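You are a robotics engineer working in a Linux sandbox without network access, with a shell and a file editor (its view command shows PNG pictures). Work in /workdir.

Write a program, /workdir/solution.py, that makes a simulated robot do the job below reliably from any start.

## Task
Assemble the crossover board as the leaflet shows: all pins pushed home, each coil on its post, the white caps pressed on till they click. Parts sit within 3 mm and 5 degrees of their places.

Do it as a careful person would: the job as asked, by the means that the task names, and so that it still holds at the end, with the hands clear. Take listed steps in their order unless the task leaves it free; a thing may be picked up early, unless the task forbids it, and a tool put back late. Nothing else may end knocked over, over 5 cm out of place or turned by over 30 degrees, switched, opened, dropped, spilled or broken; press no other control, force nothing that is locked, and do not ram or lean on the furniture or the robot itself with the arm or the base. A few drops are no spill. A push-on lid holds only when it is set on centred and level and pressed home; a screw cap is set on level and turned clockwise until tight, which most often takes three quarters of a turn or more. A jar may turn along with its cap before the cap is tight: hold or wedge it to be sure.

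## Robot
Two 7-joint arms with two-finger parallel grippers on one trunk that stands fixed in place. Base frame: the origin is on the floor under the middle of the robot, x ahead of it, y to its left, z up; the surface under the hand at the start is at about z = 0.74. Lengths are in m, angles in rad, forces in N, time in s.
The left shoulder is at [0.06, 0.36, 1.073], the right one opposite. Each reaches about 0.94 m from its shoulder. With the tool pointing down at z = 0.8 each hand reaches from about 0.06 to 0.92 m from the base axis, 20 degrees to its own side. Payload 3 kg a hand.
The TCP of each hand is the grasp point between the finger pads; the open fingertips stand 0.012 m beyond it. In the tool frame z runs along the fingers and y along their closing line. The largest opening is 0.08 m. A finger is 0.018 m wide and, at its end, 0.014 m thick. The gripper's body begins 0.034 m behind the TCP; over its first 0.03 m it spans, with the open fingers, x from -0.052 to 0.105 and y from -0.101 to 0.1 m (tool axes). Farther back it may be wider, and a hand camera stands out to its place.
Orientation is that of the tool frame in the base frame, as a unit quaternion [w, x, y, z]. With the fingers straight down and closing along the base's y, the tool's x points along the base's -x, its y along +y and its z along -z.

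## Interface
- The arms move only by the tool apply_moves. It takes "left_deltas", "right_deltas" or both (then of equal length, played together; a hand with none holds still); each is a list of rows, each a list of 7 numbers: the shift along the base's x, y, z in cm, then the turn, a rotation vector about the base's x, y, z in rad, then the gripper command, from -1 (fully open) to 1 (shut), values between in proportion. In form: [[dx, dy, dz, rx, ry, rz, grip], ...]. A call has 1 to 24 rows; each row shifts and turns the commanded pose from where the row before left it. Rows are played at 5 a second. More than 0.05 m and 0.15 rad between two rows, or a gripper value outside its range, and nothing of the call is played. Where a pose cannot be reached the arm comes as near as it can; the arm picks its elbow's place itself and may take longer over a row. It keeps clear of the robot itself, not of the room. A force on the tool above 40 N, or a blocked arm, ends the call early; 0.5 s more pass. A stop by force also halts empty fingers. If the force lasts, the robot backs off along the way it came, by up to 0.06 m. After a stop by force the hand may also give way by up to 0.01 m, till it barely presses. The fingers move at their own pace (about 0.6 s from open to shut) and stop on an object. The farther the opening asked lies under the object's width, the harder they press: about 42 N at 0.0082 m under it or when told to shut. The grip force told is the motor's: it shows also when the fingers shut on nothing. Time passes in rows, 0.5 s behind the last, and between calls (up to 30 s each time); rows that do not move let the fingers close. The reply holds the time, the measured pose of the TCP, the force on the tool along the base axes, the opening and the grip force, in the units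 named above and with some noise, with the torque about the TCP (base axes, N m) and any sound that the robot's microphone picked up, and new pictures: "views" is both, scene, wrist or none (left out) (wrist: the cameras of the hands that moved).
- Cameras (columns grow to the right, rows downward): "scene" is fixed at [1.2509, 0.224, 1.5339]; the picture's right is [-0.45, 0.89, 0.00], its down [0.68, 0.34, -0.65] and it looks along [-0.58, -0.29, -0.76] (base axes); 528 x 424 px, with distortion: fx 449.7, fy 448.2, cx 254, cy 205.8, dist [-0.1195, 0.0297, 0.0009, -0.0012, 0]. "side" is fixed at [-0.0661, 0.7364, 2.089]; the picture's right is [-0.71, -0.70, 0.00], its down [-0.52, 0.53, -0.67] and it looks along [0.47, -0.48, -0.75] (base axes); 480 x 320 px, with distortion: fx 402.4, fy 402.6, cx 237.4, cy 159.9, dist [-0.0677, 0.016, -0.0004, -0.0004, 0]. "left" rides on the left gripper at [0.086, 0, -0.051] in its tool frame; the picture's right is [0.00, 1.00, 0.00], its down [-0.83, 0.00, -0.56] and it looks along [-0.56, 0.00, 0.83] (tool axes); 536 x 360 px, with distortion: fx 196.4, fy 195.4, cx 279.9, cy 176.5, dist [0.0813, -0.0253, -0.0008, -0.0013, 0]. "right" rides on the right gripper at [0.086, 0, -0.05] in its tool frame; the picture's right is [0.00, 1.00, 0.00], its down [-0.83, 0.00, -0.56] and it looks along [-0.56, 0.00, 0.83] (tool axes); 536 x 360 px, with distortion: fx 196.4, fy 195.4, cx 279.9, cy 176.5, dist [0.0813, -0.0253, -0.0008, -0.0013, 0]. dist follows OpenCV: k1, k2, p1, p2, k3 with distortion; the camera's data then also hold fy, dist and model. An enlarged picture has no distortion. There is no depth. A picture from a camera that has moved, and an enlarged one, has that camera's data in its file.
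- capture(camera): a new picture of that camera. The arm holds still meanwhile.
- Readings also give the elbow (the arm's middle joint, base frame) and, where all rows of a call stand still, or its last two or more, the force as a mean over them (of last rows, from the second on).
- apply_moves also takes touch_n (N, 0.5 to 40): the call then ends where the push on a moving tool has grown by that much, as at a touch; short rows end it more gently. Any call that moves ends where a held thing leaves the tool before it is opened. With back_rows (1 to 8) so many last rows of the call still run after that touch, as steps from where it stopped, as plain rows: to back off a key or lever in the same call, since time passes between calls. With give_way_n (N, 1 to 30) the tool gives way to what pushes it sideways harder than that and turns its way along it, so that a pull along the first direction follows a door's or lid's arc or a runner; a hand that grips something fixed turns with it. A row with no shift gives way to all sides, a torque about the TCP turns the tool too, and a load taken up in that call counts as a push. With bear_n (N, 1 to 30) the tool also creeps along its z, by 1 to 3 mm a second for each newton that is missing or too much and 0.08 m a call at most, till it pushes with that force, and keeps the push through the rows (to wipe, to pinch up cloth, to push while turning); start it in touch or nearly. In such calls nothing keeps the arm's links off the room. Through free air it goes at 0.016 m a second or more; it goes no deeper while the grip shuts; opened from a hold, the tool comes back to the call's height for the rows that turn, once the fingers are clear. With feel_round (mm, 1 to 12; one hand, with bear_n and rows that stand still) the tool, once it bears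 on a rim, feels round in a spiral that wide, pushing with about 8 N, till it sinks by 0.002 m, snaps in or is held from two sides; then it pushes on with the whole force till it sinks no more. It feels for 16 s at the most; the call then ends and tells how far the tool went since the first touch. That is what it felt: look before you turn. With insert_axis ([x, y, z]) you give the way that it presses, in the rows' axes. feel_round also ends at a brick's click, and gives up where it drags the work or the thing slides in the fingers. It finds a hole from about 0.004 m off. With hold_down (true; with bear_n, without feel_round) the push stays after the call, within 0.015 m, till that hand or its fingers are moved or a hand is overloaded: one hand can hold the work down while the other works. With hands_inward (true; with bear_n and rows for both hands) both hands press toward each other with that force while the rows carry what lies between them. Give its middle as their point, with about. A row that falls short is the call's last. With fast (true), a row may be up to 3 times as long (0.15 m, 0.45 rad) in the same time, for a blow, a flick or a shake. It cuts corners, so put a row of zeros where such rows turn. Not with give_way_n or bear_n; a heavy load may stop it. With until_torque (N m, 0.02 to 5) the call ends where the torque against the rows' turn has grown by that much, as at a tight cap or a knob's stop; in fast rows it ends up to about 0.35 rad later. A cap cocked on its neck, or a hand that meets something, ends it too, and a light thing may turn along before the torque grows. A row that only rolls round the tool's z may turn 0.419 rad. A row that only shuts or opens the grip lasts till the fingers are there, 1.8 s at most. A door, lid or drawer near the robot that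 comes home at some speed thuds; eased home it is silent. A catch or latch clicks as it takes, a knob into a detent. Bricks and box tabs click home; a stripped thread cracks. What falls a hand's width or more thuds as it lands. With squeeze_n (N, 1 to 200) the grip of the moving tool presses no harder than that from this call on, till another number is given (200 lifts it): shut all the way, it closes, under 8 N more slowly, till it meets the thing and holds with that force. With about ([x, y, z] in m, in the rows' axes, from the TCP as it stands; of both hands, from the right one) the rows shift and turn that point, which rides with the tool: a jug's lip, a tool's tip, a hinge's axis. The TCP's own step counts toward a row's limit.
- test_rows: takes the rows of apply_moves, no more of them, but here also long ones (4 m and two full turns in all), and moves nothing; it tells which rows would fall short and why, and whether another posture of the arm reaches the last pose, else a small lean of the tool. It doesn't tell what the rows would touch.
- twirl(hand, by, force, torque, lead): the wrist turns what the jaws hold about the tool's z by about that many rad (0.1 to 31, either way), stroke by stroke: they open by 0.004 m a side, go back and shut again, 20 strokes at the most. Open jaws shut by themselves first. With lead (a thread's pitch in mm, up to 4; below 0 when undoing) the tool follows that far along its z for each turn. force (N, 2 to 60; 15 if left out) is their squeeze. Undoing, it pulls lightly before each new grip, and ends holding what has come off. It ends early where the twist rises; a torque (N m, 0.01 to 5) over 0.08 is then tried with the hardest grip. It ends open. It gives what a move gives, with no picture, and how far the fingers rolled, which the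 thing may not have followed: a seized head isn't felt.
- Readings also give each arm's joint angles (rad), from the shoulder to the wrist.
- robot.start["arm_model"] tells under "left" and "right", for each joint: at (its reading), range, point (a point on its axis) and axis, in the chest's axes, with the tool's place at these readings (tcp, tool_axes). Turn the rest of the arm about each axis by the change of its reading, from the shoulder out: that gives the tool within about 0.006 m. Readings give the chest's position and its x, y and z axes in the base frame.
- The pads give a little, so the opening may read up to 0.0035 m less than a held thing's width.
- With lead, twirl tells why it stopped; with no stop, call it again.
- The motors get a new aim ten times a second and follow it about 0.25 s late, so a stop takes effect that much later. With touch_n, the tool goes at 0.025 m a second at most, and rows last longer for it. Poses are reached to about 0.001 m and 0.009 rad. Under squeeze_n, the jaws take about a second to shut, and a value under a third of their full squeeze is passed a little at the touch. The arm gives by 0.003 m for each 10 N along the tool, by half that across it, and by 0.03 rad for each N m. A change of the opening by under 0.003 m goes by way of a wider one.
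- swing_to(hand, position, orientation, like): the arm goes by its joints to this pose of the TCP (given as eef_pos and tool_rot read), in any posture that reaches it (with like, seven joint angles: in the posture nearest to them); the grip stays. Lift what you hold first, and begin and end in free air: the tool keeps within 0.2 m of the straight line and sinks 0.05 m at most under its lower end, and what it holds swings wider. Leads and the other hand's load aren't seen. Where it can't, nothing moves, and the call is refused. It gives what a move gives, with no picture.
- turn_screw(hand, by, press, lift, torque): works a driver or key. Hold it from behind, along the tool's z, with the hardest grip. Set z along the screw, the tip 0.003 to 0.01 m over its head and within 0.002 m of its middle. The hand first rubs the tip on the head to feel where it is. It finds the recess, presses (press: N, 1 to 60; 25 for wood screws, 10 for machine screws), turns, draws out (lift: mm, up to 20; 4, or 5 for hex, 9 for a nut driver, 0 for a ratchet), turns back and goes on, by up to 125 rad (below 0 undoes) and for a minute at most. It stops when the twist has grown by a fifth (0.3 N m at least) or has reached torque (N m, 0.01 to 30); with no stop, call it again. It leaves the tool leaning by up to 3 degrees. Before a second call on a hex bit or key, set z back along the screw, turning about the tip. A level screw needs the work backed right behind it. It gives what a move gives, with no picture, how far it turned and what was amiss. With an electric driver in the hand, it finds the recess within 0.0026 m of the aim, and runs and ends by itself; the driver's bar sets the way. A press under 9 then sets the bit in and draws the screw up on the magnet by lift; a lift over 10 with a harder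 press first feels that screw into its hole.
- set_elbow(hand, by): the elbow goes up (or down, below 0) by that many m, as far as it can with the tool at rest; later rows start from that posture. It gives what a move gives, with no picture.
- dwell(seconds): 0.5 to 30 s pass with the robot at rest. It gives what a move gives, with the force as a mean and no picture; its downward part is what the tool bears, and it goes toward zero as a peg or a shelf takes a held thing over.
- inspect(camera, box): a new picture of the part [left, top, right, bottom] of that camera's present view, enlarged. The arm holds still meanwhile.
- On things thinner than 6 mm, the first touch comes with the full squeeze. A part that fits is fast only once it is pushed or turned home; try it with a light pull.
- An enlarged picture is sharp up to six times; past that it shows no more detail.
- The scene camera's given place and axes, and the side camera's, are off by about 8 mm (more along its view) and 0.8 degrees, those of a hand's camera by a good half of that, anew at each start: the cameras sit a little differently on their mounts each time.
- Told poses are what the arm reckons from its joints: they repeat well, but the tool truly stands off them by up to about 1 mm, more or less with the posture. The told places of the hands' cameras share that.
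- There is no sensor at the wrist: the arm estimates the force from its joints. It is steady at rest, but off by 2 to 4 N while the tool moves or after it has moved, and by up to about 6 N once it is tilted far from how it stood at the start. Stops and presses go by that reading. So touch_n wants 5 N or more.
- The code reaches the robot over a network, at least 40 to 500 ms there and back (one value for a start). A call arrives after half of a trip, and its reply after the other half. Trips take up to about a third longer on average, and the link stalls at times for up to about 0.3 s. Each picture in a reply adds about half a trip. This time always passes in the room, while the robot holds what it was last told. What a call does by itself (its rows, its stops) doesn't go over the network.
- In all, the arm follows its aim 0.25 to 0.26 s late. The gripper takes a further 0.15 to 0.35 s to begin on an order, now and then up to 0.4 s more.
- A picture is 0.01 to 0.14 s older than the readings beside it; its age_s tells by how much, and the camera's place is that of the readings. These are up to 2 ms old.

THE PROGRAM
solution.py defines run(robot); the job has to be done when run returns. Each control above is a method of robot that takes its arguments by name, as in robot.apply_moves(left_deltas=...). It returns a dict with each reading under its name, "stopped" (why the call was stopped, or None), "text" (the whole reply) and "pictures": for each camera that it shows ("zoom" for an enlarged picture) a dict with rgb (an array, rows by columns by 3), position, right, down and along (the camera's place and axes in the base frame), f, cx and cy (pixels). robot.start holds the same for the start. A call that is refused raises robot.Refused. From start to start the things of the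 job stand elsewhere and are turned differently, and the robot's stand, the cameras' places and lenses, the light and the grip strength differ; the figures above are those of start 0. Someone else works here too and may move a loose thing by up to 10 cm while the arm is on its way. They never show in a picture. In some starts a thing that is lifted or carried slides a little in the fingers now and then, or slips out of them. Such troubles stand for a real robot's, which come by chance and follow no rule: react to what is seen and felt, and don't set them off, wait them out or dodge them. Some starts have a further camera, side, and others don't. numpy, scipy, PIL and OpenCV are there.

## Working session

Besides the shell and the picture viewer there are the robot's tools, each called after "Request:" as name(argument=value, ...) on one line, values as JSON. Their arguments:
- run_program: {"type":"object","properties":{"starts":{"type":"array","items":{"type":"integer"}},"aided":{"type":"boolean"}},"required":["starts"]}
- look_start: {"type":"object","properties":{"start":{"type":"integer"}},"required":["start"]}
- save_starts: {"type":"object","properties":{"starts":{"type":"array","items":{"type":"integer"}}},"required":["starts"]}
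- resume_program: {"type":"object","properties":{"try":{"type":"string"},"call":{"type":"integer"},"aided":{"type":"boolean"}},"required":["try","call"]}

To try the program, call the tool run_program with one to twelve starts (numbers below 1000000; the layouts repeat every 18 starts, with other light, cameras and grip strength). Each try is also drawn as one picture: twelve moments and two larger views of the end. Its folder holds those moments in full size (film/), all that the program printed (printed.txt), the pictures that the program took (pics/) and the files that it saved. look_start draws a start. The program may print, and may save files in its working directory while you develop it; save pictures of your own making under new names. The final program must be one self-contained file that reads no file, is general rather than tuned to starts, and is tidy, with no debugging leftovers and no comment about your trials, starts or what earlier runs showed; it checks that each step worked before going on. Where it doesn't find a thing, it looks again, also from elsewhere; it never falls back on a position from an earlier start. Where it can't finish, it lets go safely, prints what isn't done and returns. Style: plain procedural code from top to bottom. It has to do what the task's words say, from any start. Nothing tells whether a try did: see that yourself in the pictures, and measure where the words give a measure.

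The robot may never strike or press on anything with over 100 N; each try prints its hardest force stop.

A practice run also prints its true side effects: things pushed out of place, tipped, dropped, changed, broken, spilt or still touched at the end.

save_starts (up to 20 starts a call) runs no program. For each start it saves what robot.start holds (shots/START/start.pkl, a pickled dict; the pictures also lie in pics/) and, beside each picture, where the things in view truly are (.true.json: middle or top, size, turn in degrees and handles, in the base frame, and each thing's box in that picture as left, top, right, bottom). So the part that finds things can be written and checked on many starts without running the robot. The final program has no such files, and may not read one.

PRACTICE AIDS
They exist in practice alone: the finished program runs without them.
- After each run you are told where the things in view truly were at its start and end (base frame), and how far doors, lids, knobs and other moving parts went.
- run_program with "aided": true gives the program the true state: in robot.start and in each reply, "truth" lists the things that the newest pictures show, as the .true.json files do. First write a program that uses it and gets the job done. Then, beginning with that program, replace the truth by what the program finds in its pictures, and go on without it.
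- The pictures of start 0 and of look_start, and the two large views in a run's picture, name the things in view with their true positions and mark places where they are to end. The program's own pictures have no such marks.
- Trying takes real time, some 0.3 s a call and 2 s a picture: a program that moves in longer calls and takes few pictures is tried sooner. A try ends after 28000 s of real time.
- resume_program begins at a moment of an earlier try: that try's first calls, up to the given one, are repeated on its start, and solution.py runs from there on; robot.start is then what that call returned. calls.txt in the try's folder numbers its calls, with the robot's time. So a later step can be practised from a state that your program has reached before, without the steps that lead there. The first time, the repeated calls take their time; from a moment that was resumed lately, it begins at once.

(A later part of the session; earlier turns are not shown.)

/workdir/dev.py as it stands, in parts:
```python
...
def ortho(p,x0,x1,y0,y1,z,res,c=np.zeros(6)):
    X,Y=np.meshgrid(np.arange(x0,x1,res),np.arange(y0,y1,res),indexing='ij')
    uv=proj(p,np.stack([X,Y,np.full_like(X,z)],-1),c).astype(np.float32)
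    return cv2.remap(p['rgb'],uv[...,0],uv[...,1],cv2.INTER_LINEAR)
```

View /workdir/pics/m.png

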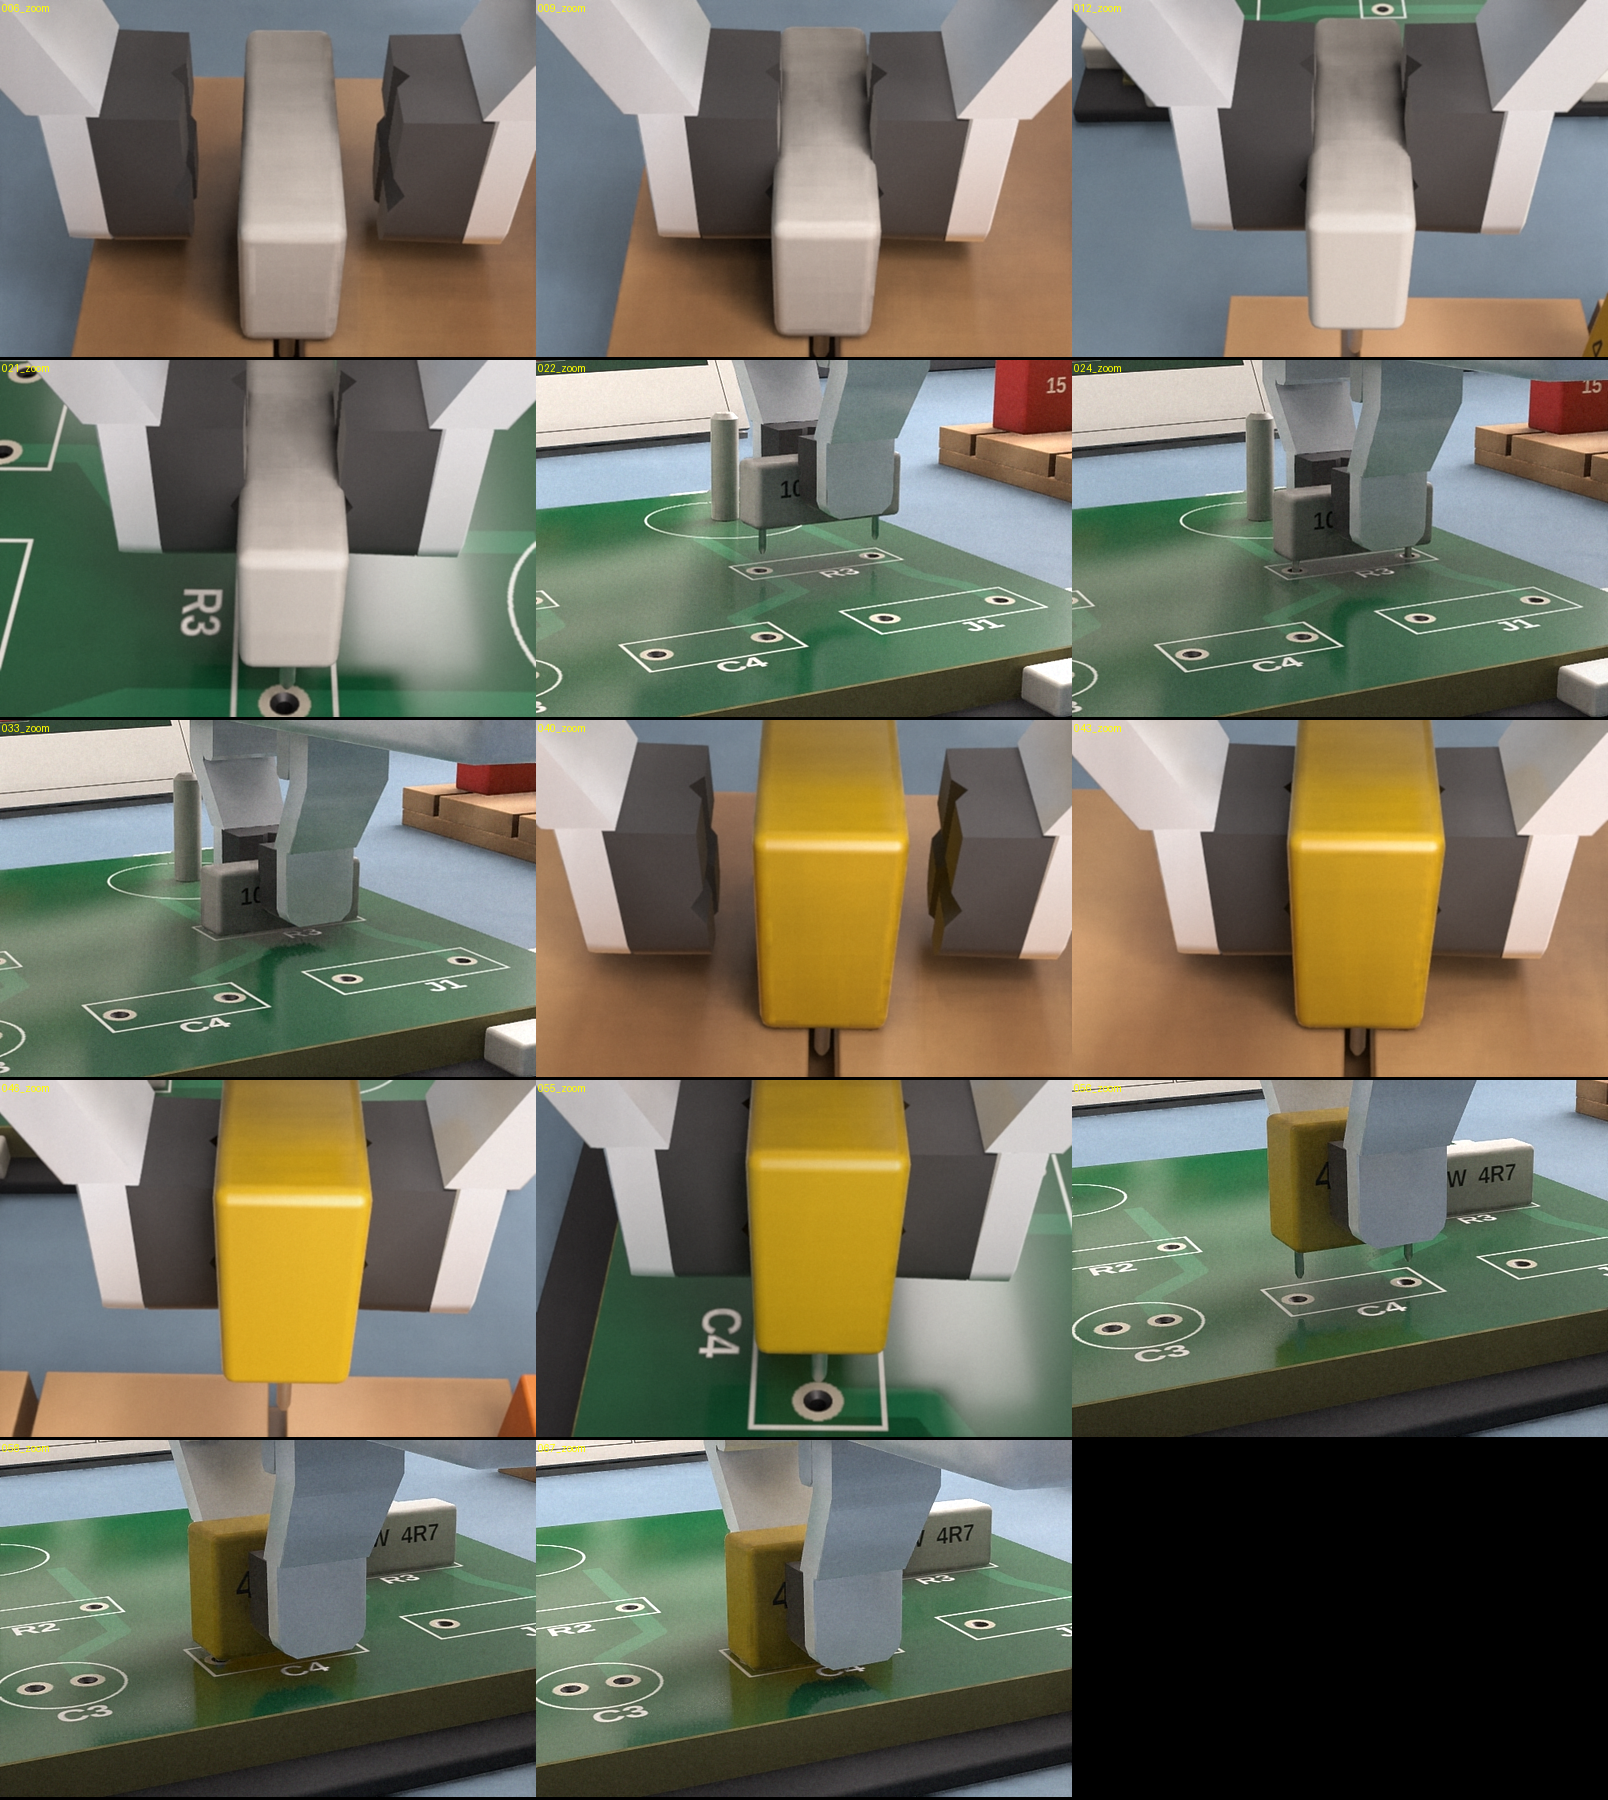

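```bash
mkdir -p /workdir/src; cd /workdir/src; cat > a_base.py <<'EOF'
"""Assemble the crossover board: resistors, capacitors and connector, then coils, then caps."""
import cv2
import numpy as np
from scipy.optimize import least_squares
from scipy.spatial.transform import Rotation

# ---------------------------------------------------------------- the robot (m, rad, N)

SHOULDER = {"left": np.array([0.06, 0.36, 1.073]), "right": np.array([0.06, -0.36, 1.073])}
SIDE = {"left": 1, "right": -1}
ARM = 0.708                                   # shoulder to wrist, a little short of stretched
DOWN = np.diag([-1.0, 1.0, -1.0])             # fingers down, closing along y, camera toward the robot
CAMERA_AT = np.array([0.0862, 0.0, -0.0508])  # the hand camera in the tool frame
CAMERA_AXES = np.array([[0.0, -0.8269, -0.5623], [1.0, 0.0, 0.0], [0.0, -0.5623, 0.8269]])
OPEN = 0.08
TABLE = 0.74
UP = np.array([0.0, 0.0, 1.0])

# ---------------------------------------------------------------- the board, as the leaflet shows it
# Board frame: origin in the middle of the top face, x toward the posts, y toward C1.

BOARD_RISE = 0.0137
SLOTS = {  # name: (x, y, pin pitch)
    "R1": (-0.0076, 0.0893, 0.0320), "R2": (-0.0076, -0.0008, 0.0320), "R3": (-0.0076, -0.0906, 0.0320),
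    "C1": (-0.0535, 0.0971, 0.0373), "C2": (-0.0535, 0.0451, 0.0239), "C3": (-0.0535, 0.0021, 0.0100),
    "C4": (-0.0535, -0.0418, 0.0239), "J1": (-0.0535, -0.0967, 0.0299)}
HOLES = np.array([[x, y + s * pitch / 2, 0.0] for x, y, pitch in SLOTS.values() for s in (-1, 1)])
POSTS = {"large coil": (0.0480, 0.0893), "small coil": (0.0480, -0.0008), "medium coil": (0.0480, -0.0906)}
POST_HEIGHT = 0.030
PIN = 0.007

state = {}


class Failed(Exception):
    """A step could not be done."""


# ---------------------------------------------------------------- geometry

def turn(axis, angle):
    return Rotation.from_euler(axis, angle).as_matrix()


def rotvec(matrix):
    return Rotation.from_matrix(matrix).as_rotvec()


def frame(position, axes=np.eye(3)):
    pose = np.eye(4)
    pose[:3, :3], pose[:3, 3] = axes, position
    return pose


def apply(pose, points):
    return np.asarray(points, float) @ pose[:3, :3].T + pose[:3, 3]


def nudge(step):
    """The pose for a shift step[:3] and a rotation vector step[3:]."""
    return frame(step[:3], Rotation.from_rotvec(step[3:6]).as_matrix())


def raised(pose, by):
    return frame(pose[:3, 3] + by * UP, pose[:3, :3])


def at_height(pose, z):
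    return raised(pose, z - pose[2, 3])


def heading(pose):
    return np.arctan2(pose[1, 0], pose[0, 0])


def hand_axes(yaw, lean=0.0, roll=0.0):
    """Fingers down, the camera looking toward yaw; lean swings the fingertips that way, roll to its left."""
    return turn("z", yaw) @ turn("y", -lean) @ turn("x", roll) @ DOWN


def bearing(hand, point):
    way = np.asarray(point)[:2] - SHOULDER[hand][:2]
    return np.arctan2(way[1], way[0])


def reaches(hand, pose, arm=ARM):
    axis = pose[:3, 2]
    way = pose[:3, 3] - 0.207 * axis - SHOULDER[hand]
    along = way @ axis
    return np.hypot(along, np.linalg.norm(way - along * axis) - 0.088) <= arm


# ---------------------------------------------------------------- moving

def note(reply):
    for hand in SIDE:
        if hand + "_eef_pos" in reply:
            w, x, y, z = reply[hand + "_tool_rot"]
            arm = state[hand]
            arm["pose"] = frame(reply[hand + "_eef_pos"], Rotation.from_quat([x, y, z, w]).as_matrix())
            arm["gap"] = reply[hand + "_finger_gap"]
            arm["force"] = np.array(reply[hand + "_contact_force"])
    return reply


def tool(hand):
    return state[hand]["pose"].copy()


def play(hand, rows, **options):
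    """Play rows of (shift, rotation vector); returns the last reply, with all that was heard."""
    arm = state[hand]
    grip = float(np.clip(1 - 2 * arm["opening"] / OPEN, -1, 1))
    rows = [[*map(float, 100 * np.asarray(row[:3])), *map(float, row[3:]), grip] for row in rows]
    heard = ""
    for first in range(0, len(rows), 24):
        reply = note(state["robot"].apply_moves(**{hand + "_deltas": rows[first:first + 24]}, **options))
        heard += " ".join(line for line in reply["text"].split("\n") if line.startswith("heard"))
        debug_reply(hand, reply)
        if reply["stopped"]:
            break
    return dict(reply, heard=heard)


def move(hand, *poses, step=0.035, rest=1, **options):
    """Go through the poses in straight lines."""
    arm = state[hand]
    if np.linalg.norm(rotvec(arm["aim"] @ arm["pose"][:3, :3].T)) > 0.02:
        arm["aim"] = arm["pose"][:3, :3]
    here, rows = frame(arm["pose"][:3, 3], arm["aim"]), []
    for pose in poses:
        shift, swing = pose[:3, 3] - here[:3, 3], rotvec(pose[:3, :3] @ here[:3, :3].T)
        count = int(max(np.linalg.norm(shift) / step, np.linalg.norm(swing) / 0.12)) + 1
        rows += [np.r_[shift, swing] / count] * count
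        here = pose
    arm["aim"] = here[:3, :3]
    return play(hand, rows + [np.zeros(6)] * rest, **options)


def arrive(hand, *poses, within=0.0004, **options):
    """Go through the poses and trim the last one by the readings."""
    reply = move(hand, *poses, **options)
    for _ in range(3):
        if reply["stopped"] or np.linalg.norm(tool(hand)[:3, 3] - poses[-1][:3, 3]) < within:
            break
        reply = move(hand, poses[-1])
    return not reply["stopped"] and np.linalg.norm(tool(hand)[:3, 3] - poses[-1][:3, 3]) < 0.003


def shift(hand, by, step, rest=0, **options):
    count = int(np.linalg.norm(by) / step) + 1
    return play(hand, [np.r_[by, 0, 0, 0] / count] * count + [np.zeros(6)] * rest, **options)


def set_fingers(hand, opening):
    state[hand]["opening"] = min(opening, OPEN)
    return play(hand, [np.zeros(6)] * 4)


def travel(hand, pose, clear, **options):
    """Rise to the height clear, cross over, and come down to the pose."""
    here = tool(hand)
    way = [at_height(here, clear)] if here[2, 3] < clear - 0.003 else []
    way += [at_height(pose, clear)] if pose[2, 3] < clear - 0.003 else []
    return arrive(hand, *way, pose, **options)


def park(hand):
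    state[hand]["opening"] = OPEN
    travel(hand, frame([0.48, 0.38 * SIDE[hand], 0.98], DOWN), 0.90, within=0.01)


# ---------------------------------------------------------------- pictures

def camera_pose(picture):
    """The told pose of the camera, set right by the measured error of its mount."""
    return picture["told"] @ nudge(state[picture["hand"]]["mount"])


def project(picture, points, camera=None):
    seen = apply(np.linalg.inv(camera_pose(picture) if camera is None else camera), points)
    return seen[..., :2] / np.maximum(seen[..., 2:], 1e-3) * picture["f"] + picture["centre"]


def cast(picture, pixels, z):
    """Where the rays through the pixels meet the height z."""
    camera = camera_pose(picture)
    flat = (np.asarray(pixels, float) - picture["centre"]) / picture["f"]
    rays = np.concatenate([flat, np.ones_like(flat[..., :1])], -1) @ camera[:3, :3].T
    return camera[:3, 3] + rays * (z - camera[2, 3]) / np.minimum(rays[..., 2:], -1e-3)


def look(hand, points, tag=""):
    """An enlarged picture from the hand camera that takes in the points."""
    lens = state["robot"].start["pictures"].get(hand) or state[hand]["lens"]
    height, width = lens["rgb"].shape[:2]
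    camera = tool(hand) @ frame(CAMERA_AT, CAMERA_AXES) @ nudge(state[hand]["mount"])
    seen = apply(np.linalg.inv(camera), points)
    flat = np.clip(seen[:, :2] / np.maximum(seen[:, 2:], 0.01), -1.4, 1.4)
    r2 = (flat ** 2).sum(1, keepdims=True)
    pixels = flat * (1 + lens["dist"][0] * r2 + lens["dist"][1] * r2 ** 2) * lens["f"] + [lens["cx"], lens["cy"]]
    size = np.array([width, height])
    half = size / 2 * np.clip((np.ptp(pixels, axis=0) / size).max(), 1 / 6, 0.95)
    middle = np.clip((pixels.min(0) + pixels.max(0)) / 2, half, size - half)
    box = [int(round(v)) for v in (*(middle - half), *(middle + half))]
    reply = state["robot"].inspect(camera=hand, box=box)
    zoom = reply["pictures"]["zoom"]
    axes = Rotation.from_matrix(np.array([zoom["right"], zoom["down"], zoom["along"]]).T).as_matrix()
    picture = {"hand": hand, "rgb": np.asarray(zoom["rgb"], np.float32), "told": frame(zoom["position"], axes),
               "f": zoom["f"], "centre": np.array([zoom["cx"], zoom["cy"]]), "tool": tool(hand), "gap": state[hand]["gap"]}
    debug_picture(picture, reply, tag)
    return picture


def around(point, half, up=0.0):
    """The corners of a box that stands on the point."""
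    hx, hy = np.broadcast_to(half, 2)
    return np.asarray(point) + np.array([[x, y, z] for x in (-hx, hx) for y in (-hy, hy) for z in (0, up)])


def viewpoint(target, axes, distance, off=0.15):
    """The tool pose that has the target at that distance from the camera, off rad to the side away from the fingers."""
    ray = axes @ CAMERA_AXES @ np.array([0.0, -np.sin(off), np.cos(off)])
    return frame(np.asarray(target) - distance * ray - axes @ CAMERA_AT, axes)


def sample(image, pixels):
    pixels = pixels.astype(np.float32)
    return cv2.remap(image, pixels[..., 0], pixels[..., 1], cv2.INTER_LINEAR)


def plan_view(picture, image, centre, half, cell):
    """The image laid flat on the level plane through centre; also the place of each of its cells."""
    hx, hy = np.round(np.broadcast_to(half, 2) / cell)
    x, y = np.meshgrid(np.arange(-hx, hx + 1) * cell, np.arange(-hy, hy + 1) * cell, indexing="ij")
    places = np.asarray(centre) + np.stack([x, y, np.zeros_like(x)], -1)
    return sample(image, project(picture, places)), places


# ---------------------------------------------------------------- the board and the cameras' mounts

def hole_scores(picture, centre, half, cell):
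    """How much each place near centre looks like a dark hole in a light pad."""
    n = int(round(0.0042 / cell))
    r = np.hypot(*np.meshgrid(np.arange(-n, n + 1), np.arange(-n, n + 1))) * cell
    pad = cv2.GaussianBlur(np.select([r < 0.0018, r < 0.0034], [-1.0, 1.0]).astype(np.float32), (0, 0), 0.0003 / cell)
    flat, places = plan_view(picture, picture["rgb"][..., 0], centre, np.asarray(half) + n * cell, cell)
    scores = cv2.matchTemplate(flat, pad, cv2.TM_CCOEFF_NORMED)
    scores[cv2.matchTemplate(flat, pad, cv2.TM_CCOEFF) < 6 * np.abs(pad).sum()] = 0
    return scores, places[n:-n, n:-n]


def find_hole(picture, near, radius):
    """The pixel of the hole within radius of near, or None."""
    cell = 0.0002
    scores, places = hole_scores(picture, near, radius, cell)
    i, j = np.unravel_index(scores.argmax(), scores.shape)
    if scores[i, j] < 0.6 or not (0 < i < scores.shape[0] - 1 and 0 < j < scores.shape[1] - 1):
        return None
    peak = [(a - c) / (2 * (a + c - 2 * b) - 1e-9) for a, b, c in (scores[i - 1:i + 2, j], scores[i, j - 1:j + 2])]
    return project(picture, places[i, j] + cell * np.array([*peak, 0.0]))


def match_board(picture, centre, half, yaws):
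    """The board pose that puts the most holes of the pattern on holes in the picture, or None."""
    cell = 0.0007
    scores, places = hole_scores(picture, centre, half, cell)
    scores = cv2.GaussianBlur(cv2.dilate(np.clip((scores - 0.45) / 0.25, 0, 1), np.ones((7, 7))), (0, 0), 1.5)
    middle, best = HOLES.mean(0), (0.0, None)
    for yaw in yaws:
        votes = sum(cv2.warpAffine(scores, np.float32([[1, 0, -dy], [0, 1, -dx]]), scores.shape[::-1])
                    for dx, dy, _ in (HOLES - middle) @ turn("z", yaw).T / cell)
        if votes.max() > best[0]:
            place = places[np.unravel_index(votes.argmax(), votes.shape)]
            best = (votes.max(), frame(place, turn("z", yaw)) @ frame(-middle))
    return best[1] if best[0] > 8.5 else None


def find_board(hand):
    for x, y, yaw in [(0.73, 0.0, 0.0), (0.70, 0.0, -0.6 * SIDE[hand]), (0.62, 0.12, 0.0), (0.62, -0.12, 0.0),
                      (0.82, 0.10, 0.3), (0.82, -0.10, -0.3)]:
        centre = np.array([x, y, TABLE + BOARD_RISE])
        travel(hand, viewpoint(centre, hand_axes(yaw), 0.27), 0.92, within=0.01, rest=2)
        picture = look(hand, around(centre, (0.10, 0.17)), "findboard")
        board = match_board(picture, centre, (0.15, 0.22), np.radians(np.arange(-40, 41)))
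        if board is not None:
            return board
    raise Failed("the board was not found")


def calibrate(hand, board):
    """Look at the holes from several sides; solve for the camera's mount and the board's pose together."""
    arm, views = state[hand], []
    centre = apply(board, HOLES.mean(0))
    for yaw, lean, roll in [(0, -15, 0), (0, 15, 15), (0, 0, -20), (-40, 0, 0), (45, -10, 0), (90, -12, 0), (90, 12, -10)]:
        yaw, lean, roll = np.radians([-yaw * SIDE[hand], lean, -roll * SIDE[hand]])
        pose = viewpoint(centre, hand_axes(heading(board) + yaw, lean, roll), 0.20)
        travel(hand, at_height(pose, max(pose[2, 3], TABLE + 0.12)), 0.86, within=0.01, rest=3)
        picture = look(hand, np.vstack([around(hole, 0.012) for hole in apply(board, HOLES)]), "cal")
        rough = match_board(picture, centre, (0.07, 0.14), heading(board) + np.radians(np.arange(-3, 3.1, 0.5)))
        if rough is not None:
            views.append((picture, rough))
    for radius in (0.004, 0.002):
        found = []
        for picture, rough in views:
            holes = apply(rough if radius > 0.003 else board, HOLES)
            pixels = [find_hole(picture, hole, radius) for hole in holes]
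            which = [k for k, pixel in enumerate(pixels) if pixel is not None]
            if len(which) >= 6:
                found.append((picture, HOLES[which], np.array([pixels[k] for k in which])))
        if len(found) < 4:
            raise Failed(f"the {hand} camera did not see enough of the board's holes")

        def misses(x):
            pose = frame(x[6:9], turn("z", x[9]))
            return np.concatenate([(project(p, apply(pose, holes), p["told"] @ nudge(x)) - pixels).ravel()
                                   for p, holes, pixels in found])
        fit = least_squares(misses, np.r_[arm["mount"], board[:3, 3], heading(board)], loss="soft_l1", f_scale=0.5, x_scale=0.001)
        arm["mount"], board = fit.x[:6], frame(fit.x[6:9], turn("z", fit.x[9]))
    debug("cal", hand, [len(f[1]) for f in found], np.round(fit.x * 1000, 2), "rms", fit.fun.std().round(2))
    if np.median(np.abs(fit.fun)) > 1.0:
        raise Failed(f"the {hand} camera's views of the board do not agree")
    arm["board"] = board
    return board
EOF
cat > dbg.py <<'EOF'

import pickle as _pickle
_LOG = []
_LINES = []
def debug(*a):
    _LINES.append(f"[{state.get('calls',0)}] " + " ".join(str(x) for x in a))
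def debug_reply(hand, reply):
    state["calls"] = state.get("calls", 0) + 1
    extra = [l for l in reply["text"].split("\n") if not l.startswith(("left_", "right_", "chest", "time", "left joints", "right joints"))]
    _LINES.append(f"   . {state['calls']} t={reply['time']} {hand[0]} {reply[hand+'_eef_pos']} F={reply[hand+'_contact_force']} gap={reply[hand+'_finger_gap']} {' | '.join(extra)[:200]}")
def debug_picture(picture, reply, tag):
    state["calls"] = state.get("calls", 0) + 1
    p = dict(picture); p["rgb"] = cv2.imencode(".png", picture["rgb"].astype(np.uint8))[1]
    p.update(tag=tag, truth=reply.get("truth"), mount=state[p["hand"]]["mount"].copy(), call=state["calls"], board=state[p["hand"]].get("board"))
    _LOG.append(p)
    picture["truth"] = reply.get("truth")
    _LINES.append(f"   . {state['calls']} picture {len(_LOG)-1} {tag}")
def debug_save():
    _pickle.dump(_LOG, open("log.pkl", "wb"))
    open("trace.txt", "w").write("\n".join(_LINES) + "\n")
EOF
cat > b_aided.py <<'EOF'

KINDS = {"white resistor": (0.040, 0.011, 0.016), "green resistor": (0.040, 0.011, 0.016), "yellow capacitor": (0.031, 0.015, 0.025),
         "red capacitor": (0.042, 0.022, 0.032), "blue capacitor": (0.022, 0.022, 0.034), "orange connector": (0.040, 0.015, 0.018),
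         "large coil": (0.056, 0.056, 0.022), "medium coil": (0.045, 0.045, 0.022), "small coil": (0.034, 0.034, 0.022), "coil cap": (0.02, 0.02, 0.013)}
STEPS = [("R1", "white resistor"), ("R2", "green resistor"), ("R3", "white resistor"), ("C2", "yellow capacitor"), ("C4", "yellow capacitor"),
         ("J1", "orange connector"), ("C3", "blue capacitor"), ("C1", "red capacitor")]
CLEAR = 0.825

def things(p, name):
    t = p["truth"]
    t = t["things"] if isinstance(t, dict) else t
    return [x for x in t or [] if x["name"] == name]

def truth_pose(t):
    return frame([*t["centre"][:2], t["foot_top_z"][1] - KINDS[t["name"]][2]], turn("z", np.radians(t["yaw"] + 180)))

def overview(hand):
    c = np.array([0.73, 0.27 * SIDE[hand], TABLE])
    state[hand]["opening"] = OPEN
    travel(hand, viewpoint(c, hand_axes(0, -0.2), 0.32), 0.9, within=0.01)
    return look(hand, around(c, 0.2), "overview")

def show(hand, name, tag):
    p = look(hand, apply(tool(hand), around([0, 0, -0.018], (max(KINDS[name][0] / 2, 0.02) + 0.002, 0.02), 0.043)), tag + " " + name)
    ts = things(p, name)
    if ts:
        t = min(ts, key=lambda t: np.linalg.norm(t["centre"] - tool(hand)[:3, 3]))
        debug(tag, name, np.round((t["centre"] - tool(hand)[:3, 3]) * 1000, 1), t["yaw"], t["tilt"], "gap", state[hand]["gap"])
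    else:
        debug(tag, name, "not seen", state[hand]["gap"])

def grasp(hand, name, part, yaw, lean):
    for roll in np.radians(np.arange(0, 20)):
        g = frame(part[:3, 3] + UP * (0.015 + 0.009 * np.sin(lean) + 0.012 * np.sin(roll)), hand_axes(yaw, lean, -roll))
        if reaches(hand, g): break
    debug("grasp", name, "lean", np.degrees(lean).round(), "roll", np.degrees(roll).round())
    state[hand]["opening"] = KINDS[name][1] + 0.014
    above = frame(g[:3, 3] - 0.045 * g[:3, 2], g[:3, :3])
    travel(hand, above, CLEAR)
    p = look(hand, around(part[:3, 3], KINDS[name][0] / 2 + 0.012, KINDS[name][2]), "near " + name)
    t = min(things(p, name), key=lambda t: np.linalg.norm(t["centre"] - part[:3, 3]))
    d = truth_pose(t)[:3, 3] - part[:3, 3]
    if np.linalg.norm(d) > 0.004:
        debug("MOVED", name, d)
        return grasp(hand, name, truth_pose(t), yaw if "coil" in name else heading(truth_pose(t)), lean)
    arrive(hand, g, step=0.015)
    show(hand, name, "pre")
    set_fingers(hand, 0)
    show(hand, name, "grip")
    held = np.linalg.inv(frame(tool(hand)[:3, 3], hand_axes(yaw, lean))) @ frame(part[:3, 3], turn("z", yaw))
    held[1, 3] = 0
    move(hand, frame(g[:3, 3] - 0.012 * g[:3, 2], g[:3, :3]), above, step=0.01)
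    return held

def press(hand, name, goal, depth):
    arrive(hand, raised(goal, depth + 0.003), step=0.015)
    show(hand, name, "low")
    z0 = tool(hand)[2, 3]
    r = shift(hand, -UP * (depth + 0.003 + 0.010), 0.0015, rest=2)
    debug("pressed", name, r["heard"], "dz", round((tool(hand)[2, 3] - goal[2, 3]) * 1000, 1), state[hand]["force"], r["stopped"])
    if name == "coil cap" and not r["heard"]:
        r = shift(hand, -UP * 0.006, 0.0015, rest=2)
        debug("pressed", name, r["heard"], "dz", round((tool(hand)[2, 3] - goal[2, 3]) * 1000, 1), state[hand]["force"], r["stopped"])
        shift(hand, UP * 0.006, 0.003)
    shift(hand, UP * max(0, tool(hand)[2, 3] - (goal[2, 3] - 0.010)), 0.003)
    set_fingers(hand, KINDS[name][1] + 0.010)
    move(hand, at_height(goal, CLEAR), step=0.02)

def lean_for(hand, places):
    for lean in np.radians(np.arange(0, 20)):
        if all(reaches(hand, frame(p + 0.016 * UP, hand_axes(yaw, lean))) for p, yaw in places): break
    return lean

def carry(hand, name, part, place, yaw, depth):
    yaw0 = bearing(hand, part[:3, 3])
    lean = lean_for(hand, [(part[:3, 3], yaw0), (place, yaw)])
    held = grasp(hand, name, part, yaw0, lean)
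    goal = frame(place, turn("z", yaw)) @ np.linalg.inv(held)
    travel(hand, at_height(goal, CLEAR), CLEAR)
    show(hand, name, "hover")
    if state[hand]["gap"] < 0.005: debug("LOST"); overview(hand); return
    if depth:
        look(hand, around(place, 0.03, 0.03), "post")
        if name == "coil cap": return press(hand, name, goal, depth)
        arrive(hand, raised(goal, depth + 0.003), step=0.015)
        show(hand, name, "low")
    else:
        arrive(hand, raised(goal, 0.008), step=0.015)
    r = move(hand, raised(goal, -0.006), step=0.003, touch_n=6)
    debug("set", name, r["heard"], "dz", round((tool(hand)[2, 3] - goal[2, 3]) * 1000, 1), state[hand]["force"], r["stopped"])
    set_fingers(hand, KINDS[name][1] + 0.010)
    move(hand, at_height(goal, CLEAR), step=0.02)

def job():
    park("right")
    board = calibrate("left", find_board("left"))
    park("left")
    board = calibrate("right", board)
    hand = "right"
    p = overview(hand)
    used = []
    for slot, name in STEPS:
        ts = [t for t in things(p, name) if t["centre"][1] < -0.16 and t["centre"] not in used]
        if not ts: debug("missing", name); continue
        t = ts[0]; used.append(t["centre"])
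        part = truth_pose(t)
        place = board @ frame([*SLOTS[slot][:2], 0], turn("z", np.pi / 2))
        lean = lean_for(hand, [(place[:3, 3], heading(place))])
        held = grasp(hand, name, part, heading(part), lean)
        goal = place @ np.linalg.inv(held)
        travel(hand, at_height(goal, CLEAR), CLEAR)
        show(hand, name, "hover")
        if state[hand]["gap"] < 0.005: debug("LOST"); overview(hand); continue
        q = look(hand, around(place[:3, 3], (0.015, 0.035)), "slot " + slot)
        hs = [apply(place, [s * SLOTS[slot][2] / 2, 0, 0]) for s in (-1, 1)]
        px = [find_hole(q, h, 0.003) for h in hs]
        d = [cast(q, x, h[2]) - h for x, h in zip(px, hs) if x is not None]
        debug("holes", slot, np.round(np.array(d) * 1000, 2).tolist())
        if d: goal[:3, 3] += np.mean(d, 0)
        press(hand, name, goal, PIN)
    park("right")
    for kind in ("coil", "cap"):
        for post, hand in (("medium coil", "right"), ("small coil", "left"), ("large coil", "left")):
            name = post if kind == "coil" else "coil cap"
            p = overview("left")
            ts = [t for t in things(p, name) if t["centre"][2] < 0.76]
            if not ts: debug("missing", name); continue
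            t = min(ts, key=lambda t: np.linalg.norm(t["centre"] - SHOULDER["right"]))
            part = truth_pose(t)
            if hand == "right":
                if not reaches(hand, frame(part[:3, 3] + 0.016 * UP, DOWN)):
                    spot = np.array([0.595, -0.03, TABLE])
                    carry("left", name, part, spot, bearing("left", spot), 0)
                    part = frame(spot)
                park("left")
            place = apply(state[hand]["board"], [*POSTS[post], 0 if kind == "coil" else 0.022])
            carry(hand, name, part, place, -0.8 if post == "large coil" else bearing(hand, place), 0.030 if kind == "coil" else 0.008)
            if hand == "right": park(hand)
    travel("left", viewpoint(board[:3, 3], hand_axes(0), 0.22), 0.9, within=0.01)
    look("left", around(board[:3, 3], (0.085, 0.13), 0.035), "end")
    park("left")

def run(robot):
    state.clear()
    state.update(robot=robot, left={}, right={})
    note(robot.start)
    for hand in SIDE:
        state[hand].update(aim=tool(hand)[:3, :3], opening=OPEN, mount=np.zeros(6))
    try:
        job()
    finally:
        debug_save()
EOF
cat a_base.py dbg.py b_aided.py > ../solution.py; cd ..; python3 -c "import solution"; python3 - <<'EOF'
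from dev import *
log=pickle.load(open('runs/004_start0/log.pkl','rb'))
V=[l[3]['pictures']['zoom'] for l in log if l[0] in('board','post')]
c,H=pickle.load(open('cal0.pkl','rb'))
res=0.0002
# post rings
from scipy.signal import fftconvolve
for (y,r0) in ((-0.095,0.0237),(-0.005,0.0183),(0.085,0.0294)):
  out=[]
  for p in V:
    g=ortho(p,0.793-0.04,0.793+0.04,y-0.04,y+0.04,H[0,2],res,c).astype(np.float32)[...,0]
    g=np.clip(g-cv2.medianBlur(g.astype(np.uint8),21),0,60)
    best=None
    for r in np.arange(r0-0.001,r0+0.001,0.0001):
        n=160;rr=np.hypot(*np.meshgrid(np.arange(-n,n+1),np.arange(-n,n+1)))*res
        T=np.exp(-((rr-r)/0.0004)**2).astype(np.float32);T/=T.sum()
        m=cv2.matchTemplate(g,T,cv2.TM_CCORR);i,j=np.unravel_index(m.argmax(),m.shape)
        if best is None or m.max()>best[0]: best=(m.max(),r,0.753+(i+n)*res,y-0.04+(j+n)*res)
    if best[0]>20: out.append(best)
  o=np.median(out,0); d=(o[2:]-[0.745,-0.005])*1000
  print(len(out),o[1],d[0]+0.0043*d[1],d[1]-0.0043*d[0],np.std(out,0)[2:]*1000)
EOF
```

```text
7 0.023099999999999996 46.61214000000004 -90.4021 [0.28284271 0.12777531]
9 0.017699999999999997 46.99742000000004 -0.8020999999999939 [0.31894889 0.14740555]
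5 0.028699999999999996 46.983559999999976 88.99962000000001 [0.24       0.09797959]
```

```bash
cd /workdir/src; sed -i 's/(0.0480, /(0.0470, /g' a_base.py; cat a_base.py dbg.py b_aided.py > ../solution.py
```

```text
(no output)
```

Request:
run_program(starts=[0], aided=true)

```text
start 0: the program ran to its end; ended at 576 s after 448 calls; force stops 2, the hardest at 48 N; side effects: none; picture: runs/006_start0/film.png
truly, at the start (base frame, m): large coil middle [0.831, 0.256, 0.751], turned -77.0 degrees; small coil middle [0.746, 0.33, 0.751], turned -83.0 degrees; medium coil middle [0.741, 0.218, 0.751], turned -68.0 degrees; white resistor middle [0.721, -0.272, 0.76], turned -92.0 degrees; green resistor middle [0.768, -0.35, 0.76], turned -92.0 degrees; white resistor middle [0.718, -0.348, 0.76], turned -92.0 degrees; red capacitor middle [0.871, -0.278, 0.768], turned -92.0 degrees; yellow capacitor middle [0.771, -0.274, 0.765], turned -92.0 degrees; blue capacitor middle [0.868, -0.354, 0.769], turned -92.0 degrees; yellow capacitor middle [0.818, -0.352, 0.765], turned -92.0 degrees; orange connector middle [0.821, -0.276, 0.761], turned -92.0 degrees; coil cap middle [0.587, 0.205, 0.746], turned -94.0 degrees; coil cap middle [0.632, 0.242, 0.746], turned -91.0 degrees; coil cap middle [0.623, 0.294, 0.746], turned -69.0 degrees; kitting block middle [0.795, -0.313, 0.748], turned -92.0 degrees; crossover board middle [0.745, -0.005, 0.764], turned -90.0 degrees
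truly, at the end (base frame, m): large coil middle [0.776, 0.116, 0.78], turned -163.0 degrees; small coil middle [0.792, -0.004, 0.764], turned -152.0 degrees; medium coil middle [0.791, -0.094, 0.764], turned -103.0 degrees; white resistor middle [0.735, 0.086, 0.762], turned -90.0 degrees; green resistor middle [0.737, -0.004, 0.758], turned -90.0 degrees; white resistor middle [0.737, -0.094, 0.757], turned -90.0 degrees; red capacitor middle [0.691, 0.094, 0.766], turned -90.0 degrees; yellow capacitor middle [0.691, 0.042, 0.762], turned -90.0 degrees; blue capacitor middle [0.691, -0.001, 0.767], turned -90.0 degrees; yellow capacitor middle [0.691, -0.045, 0.762], turned -90.0 degrees; orange connector middle [0.691, -0.1, 0.759], turned -90.0 degrees; coil cap middle [0.792, -0.094, 0.782], turned -124.0 degrees; coil cap middle [0.765, 0.09, 0.759], turned -20.0 degrees; coil cap middle [0.623, 0.294, 0.746], turned -69.0 degrees; kitting block middle [0.797, -0.313, 0.748], turned -92.0 degrees
```

```bash
cd /workdir; d=$(ls -d runs/* | tail -1); echo $d; grep -v '^   \.' $d/trace.txt | grep -v -E '\] (pre|grip|low) ' | cut -c1-200; grep '^   \.' $d/trace.txt | grep -v picture | grep -E 'gap=[0-9.]+ [a-z]' | grep -v 'heard: snap' | cut -c1-220 | head -20
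```

```text
runs/006_start0
[20] cal left [16, 16, 16, 16, 16, 15, 14] [-1.1300e+00 -4.5900e+00 -2.0000e-02 -1.3900e+00  1.8090e+01 -4.6600e+00
  7.4457e+02 -3.2500e+00  7.5266e+02  1.2490e+01] rms 0.31
[38] cal right [16, 16, 16, 16, 16, 14, 13] [  1.75   3.72   2.74   4.31   1.21 -14.96 745.07  -4.71 753.56   4.47] rms 0.18
[40] grasp white resistor lean 13.0 roll 0.0
[56] hover white resistor [ -0.4  -1.2 -12.1] -90.0 0 gap 0.0102
[57] holes R1 [[0.53, 0.01, 0.0], [0.48, 0.11, 0.0]]
[60] pressed white resistor heard: snap dz -0.9 [-8.  -2.  14.4] None
[63] grasp green resistor lean 0.0 roll 0.0
[80] hover green resistor [ -0.7  -0.6 -11.1] -90.0 0 gap 0.0102
[81] holes R2 [[-0.26, -0.35, 0.0], [-0.32, -0.41, 0.0]]
[87] pressed green resistor heard: snap dz -1.0 [-5.6  1.1 12.5] None
[90] grasp white resistor lean 0.0 roll 0.0
[108] hover white resistor [ -0.4  -0.9 -10.6] -90.0 0 gap 0.0102
[109] holes R3 [[-0.83, -0.67, 0.0], [-0.92, -0.78, 0.0]]
[114] pressed white resistor heard: snap dz -0.9 [-7.4 -1.6 15.5] None
[117] grasp yellow capacitor lean 0.0 roll 0.0
[133] hover yellow capacitor [-0.7 -0.3 -4.8] -90.0 0 gap 0.0146
[134] holes C2 [[-0.32, -0.21, 0.0], [-0.39, -0.23, 0.0]]
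[139] pressed yellow capacitor heard: snap dz -0.7 [-3.7 -1.5 13. ] None
[142] grasp yellow capacitor lean 0.0 roll 0.0
[160] hover yellow capacitor [-0.2 -0.2 -5.8] -90.0 0 gap 0.0146
[161] holes C4 [[-0.53, -0.32, 0.0], [-0.61, -0.37, 0.0]]
[167] pressed yellow capacitor heard: snap dz -0.6 [-9.9 -2.3 16.9] None
[170] grasp orange connector lean 0.0 roll 0.0
[188] hover orange connector [-0.4 -0.9 -9.1] -90.0 0 gap 0.0143
[189] holes J1 [[-0.54, -0.35, 0.0], [-0.65, -0.37, 0.0]]
[195] pressed orange connector heard: snap dz -0.7 [-7.1 -0.4 15.5] None
[198] grasp blue capacitor lean 0.0 roll 6.0
[211] hover blue capacitor [ 0.1  0.1 -2. ] -90.0 1 gap 0.0211
[212] holes C3 [[-0.47, -0.2, 0.0], [-0.47, -0.21, 0.0]]
[218] pressed blue capacitor heard: snap dz -1.6 [-3.8 -2.  13.4] None
[221] grasp red capacitor lean 0.0 roll 8.0
[237] hover red capacitor [-0.7 -0.4 -3.6] -90.0 0 gap 0.0214
[238] holes C1 [[-0.19, -0.12, 0.0], [-0.22, -0.29, 0.0]]
[243] pressed red capacitor heard: snap dz -2.0 [-3.9 -0.3 12.9] None
[249] grasp medium coil lean 0.0 roll 0.0
[266] hover medium coil [-0.4  1.  -3.8] -92.0 0 gap 0.0445
[271] set medium coil  dz 0.1 [-1.6 -0.7  1.1] stopped in row 5 (left hand): the force on the tool changed by as much as was asked; the commanded pose now lies on the row's line, as far along as the t
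[274] grasp medium coil lean 0.0 roll 0.0
[290] hover medium coil [ 0.7  0.2 -4.2] -104.0 1 gap 0.0445
[297] set medium coil  dz 29.0 [-1.7 -1.  -1.9] stopped in row 4 (right hand): the force on the tool changed by as much as was asked; the commanded pose now lies on the row's line, as far along as the
[302] grasp small coil lean 9.0 roll 0.0
[304] MOVED small coil [-0.048 -0.012  0.   ]
[304] grasp small coil lean 9.0 roll 0.0
[319] hover small coil [ 0.1  1.3 -5.4] -110.0 0 gap 0.0337
[323] set small coil  dz 31.5 [-0.7 -0.9  0.7] stopped in row 3 (left hand): the force on the tool changed by as much as was asked; the commanded pose now lies on the row's line, as far along as the t
[327] grasp large coil lean 0.0 roll 0.0
[345] hover large coil [ 0.8  0.5 -3.6] -115.0 0 gap 0.0551
[352] set large coil  dz 31.2 [ 1.1 -0.6 -1.9] stopped in row 3 (left hand): the force on the tool changed by as much as was asked; the commanded pose now lies on the row's line, as far along as the t
[357] grasp coil cap lean 0.0 roll 0.0
[371] hover coil cap [-0.6  0.2 -8.4] -122.0 0 gap 0.0187
[378] pressed coil cap heard: snap dz -0.6 [-10.   -2.   15.5] None
[384] grasp coil cap lean 8.0 roll 0.0
[402] hover coil cap [  0.8   0.5 -10.3] -105.0 0 gap 0.0187
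[408] pressed coil cap  dz 1.6 [0.1 0.7 5.5] None
[409] pressed coil cap  dz 1.0 [-0.9  0.5 13.9] None
[415] grasp coil cap lean 19.0 roll 19.0
[433] hover coil cap [ -0.1   1.5 -13.2] 170.0 178 gap 0.0184
[440] pressed coil cap  dz 4.9 [-1.9 -0.7  4.1] stopped in row 14 (left hand): the force on the tool passed its limit at 41 N (the readings are from after the stop); the commanded pose is now the meas
[441] pressed coil cap  dz 4.9 [-3.3  0.1 13.7] None
   . 4 t=6.7 l [0.7343, -0.0045, 0.8928] F=[0.5, -0.8, 1.0] gap=0.0799 left hand out of reach, approached as far as the arm can: row 3 (row 3: the arm is stretched; short by 0.018 m and 0.052 rad)
   . 5 t=7.5 l [0.7349, -0.0039, 0.8918] F=[0.8, -0.7, 1.0] gap=0.0799 left hand out of reach, approached as far as the arm can: row 1 (row 1: the arm is stretched; short by 0.017 m and 0.052 rad)
   . 6 t=8.3 l [0.7344, -0.0034, 0.8922] F=[1.8, -0.4, 1.8] gap=0.0799 left hand out of reach, approached as far as the arm can: row 1 (row 1: the arm is stretched; short by 0.017 m and 0.052 rad)
   . 7 t=9.2 l [0.7342, -0.0032, 0.8905] F=[1.7, -0.7, 1.3] gap=0.0799 left hand out of reach, approached as far as the arm can: row 1 (row 1: the arm is stretched; short by 0.017 m and 0.052 rad)
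   . 22 t=35.3 r [0.7335, -0.0137, 0.8801] F=[0.4, -0.1, -0.4] gap=0.0799 right hand out of reach, approached as far as the arm can: row 14 (row 14: the arm is stretched; short by 0.013 m and 0.0 rad)
   . 23 t=36.1 r [0.7336, -0.0135, 0.8802] F=[0.4, -0.3, -0.4] gap=0.0799 right hand out of reach, approached as far as the arm can: row 1 (row 1: the arm is stretched; short by 0.013 m and 0.0 rad)
   . 24 t=36.9 r [0.7328, -0.0126, 0.8802] F=[0.3, -0.3, -0.4] gap=0.0799 right hand out of reach, approached as far as the arm can: row 1 (row 1: the arm is stretched; short by 0.013 m and 0.0 rad)
   . 25 t=37.7 r [0.7331, -0.0126, 0.8791] F=[0.4, 0.1, -0.4] gap=0.0799 right hand out of reach, approached as far as the arm can: row 1 (row 1: the arm is stretched; short by 0.013 m and 0.0 rad)
   . 271 t=352.3 l [0.5956, -0.0309, 0.7548] F=[-1.6, -0.7, 1.1] gap=0.0445 stopped in row 5 (left hand): the force on the tool changed by as much as was asked; the commanded pose now lies on the row's line, as far along
   . 297 t=384.4 r [0.7919, -0.0955, 0.798] F=[-1.7, -1.0, -1.9] gap=0.0445 stopped in row 4 (right hand): the force on the tool changed by as much as was asked; the commanded pose now lies on the row's line, as far alon
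   . 323 t=415.8 l [0.7924, -0.0037, 0.8002] F=[-0.7, -0.9, 0.7] gap=0.0337 stopped in row 3 (left hand): the force on the tool changed by as much as was asked; the commanded pose now lies on the row's line, as far along
   . 352 t=447.7 l [0.7903, 0.0871, 0.798] F=[1.1, -0.6, -1.9] gap=0.0551 stopped in row 3 (left hand): the force on the tool changed by as much as was asked; the commanded pose now lies on the row's line, as far along a
   . 406 t=517.9 l [0.7934, -0.0091, 0.8078] F=[-0.8, 0.1, 0.2] gap=0.019 stops so far: 1, the hardest at 48 N | stopped in row 2 (left hand): the force on the tool passed its limit at 48 N (the readings are from after t
   . 408 t=521.8 l [0.7937, -0.0105, 0.7929] F=[0.1, 0.7, 5.5] gap=0.019 stops so far: 1, the hardest at 48 N
   . 409 t=523.8 l [0.795, -0.0112, 0.7923] F=[-0.9, 0.5, 13.9] gap=0.0187 stops so far: 1, the hardest at 48 N
   . 410 t=525.0 l [0.7941, -0.0107, 0.7924] F=[1.3, -1.1, 5.5] gap=0.0187 stops so far: 1, the hardest at 48 N
   . 411 t=526.5 l [0.7932, -0.0094, 0.7993] F=[0.2, 0.0, -0.1] gap=0.0187 stops so far: 1, the hardest at 48 N
   . 412 t=528.3 l [0.7932, -0.0095, 0.7993] F=[0.0, 0.3, -0.1] gap=0.0299 stops so far: 1, the hardest at 48 N
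   . 413 t=529.5 l [0.791, -0.0037, 0.8254] F=[-0.4, -1.3, 0.4] gap=0.0299 stops so far: 1, the hardest at 48 N
   . 414 t=532.7 l [0.726, 0.2701, 0.9834] F=[1.2, -2.2, 1.2] gap=0.0799 stops so far: 1, the hardest at 48 N
```

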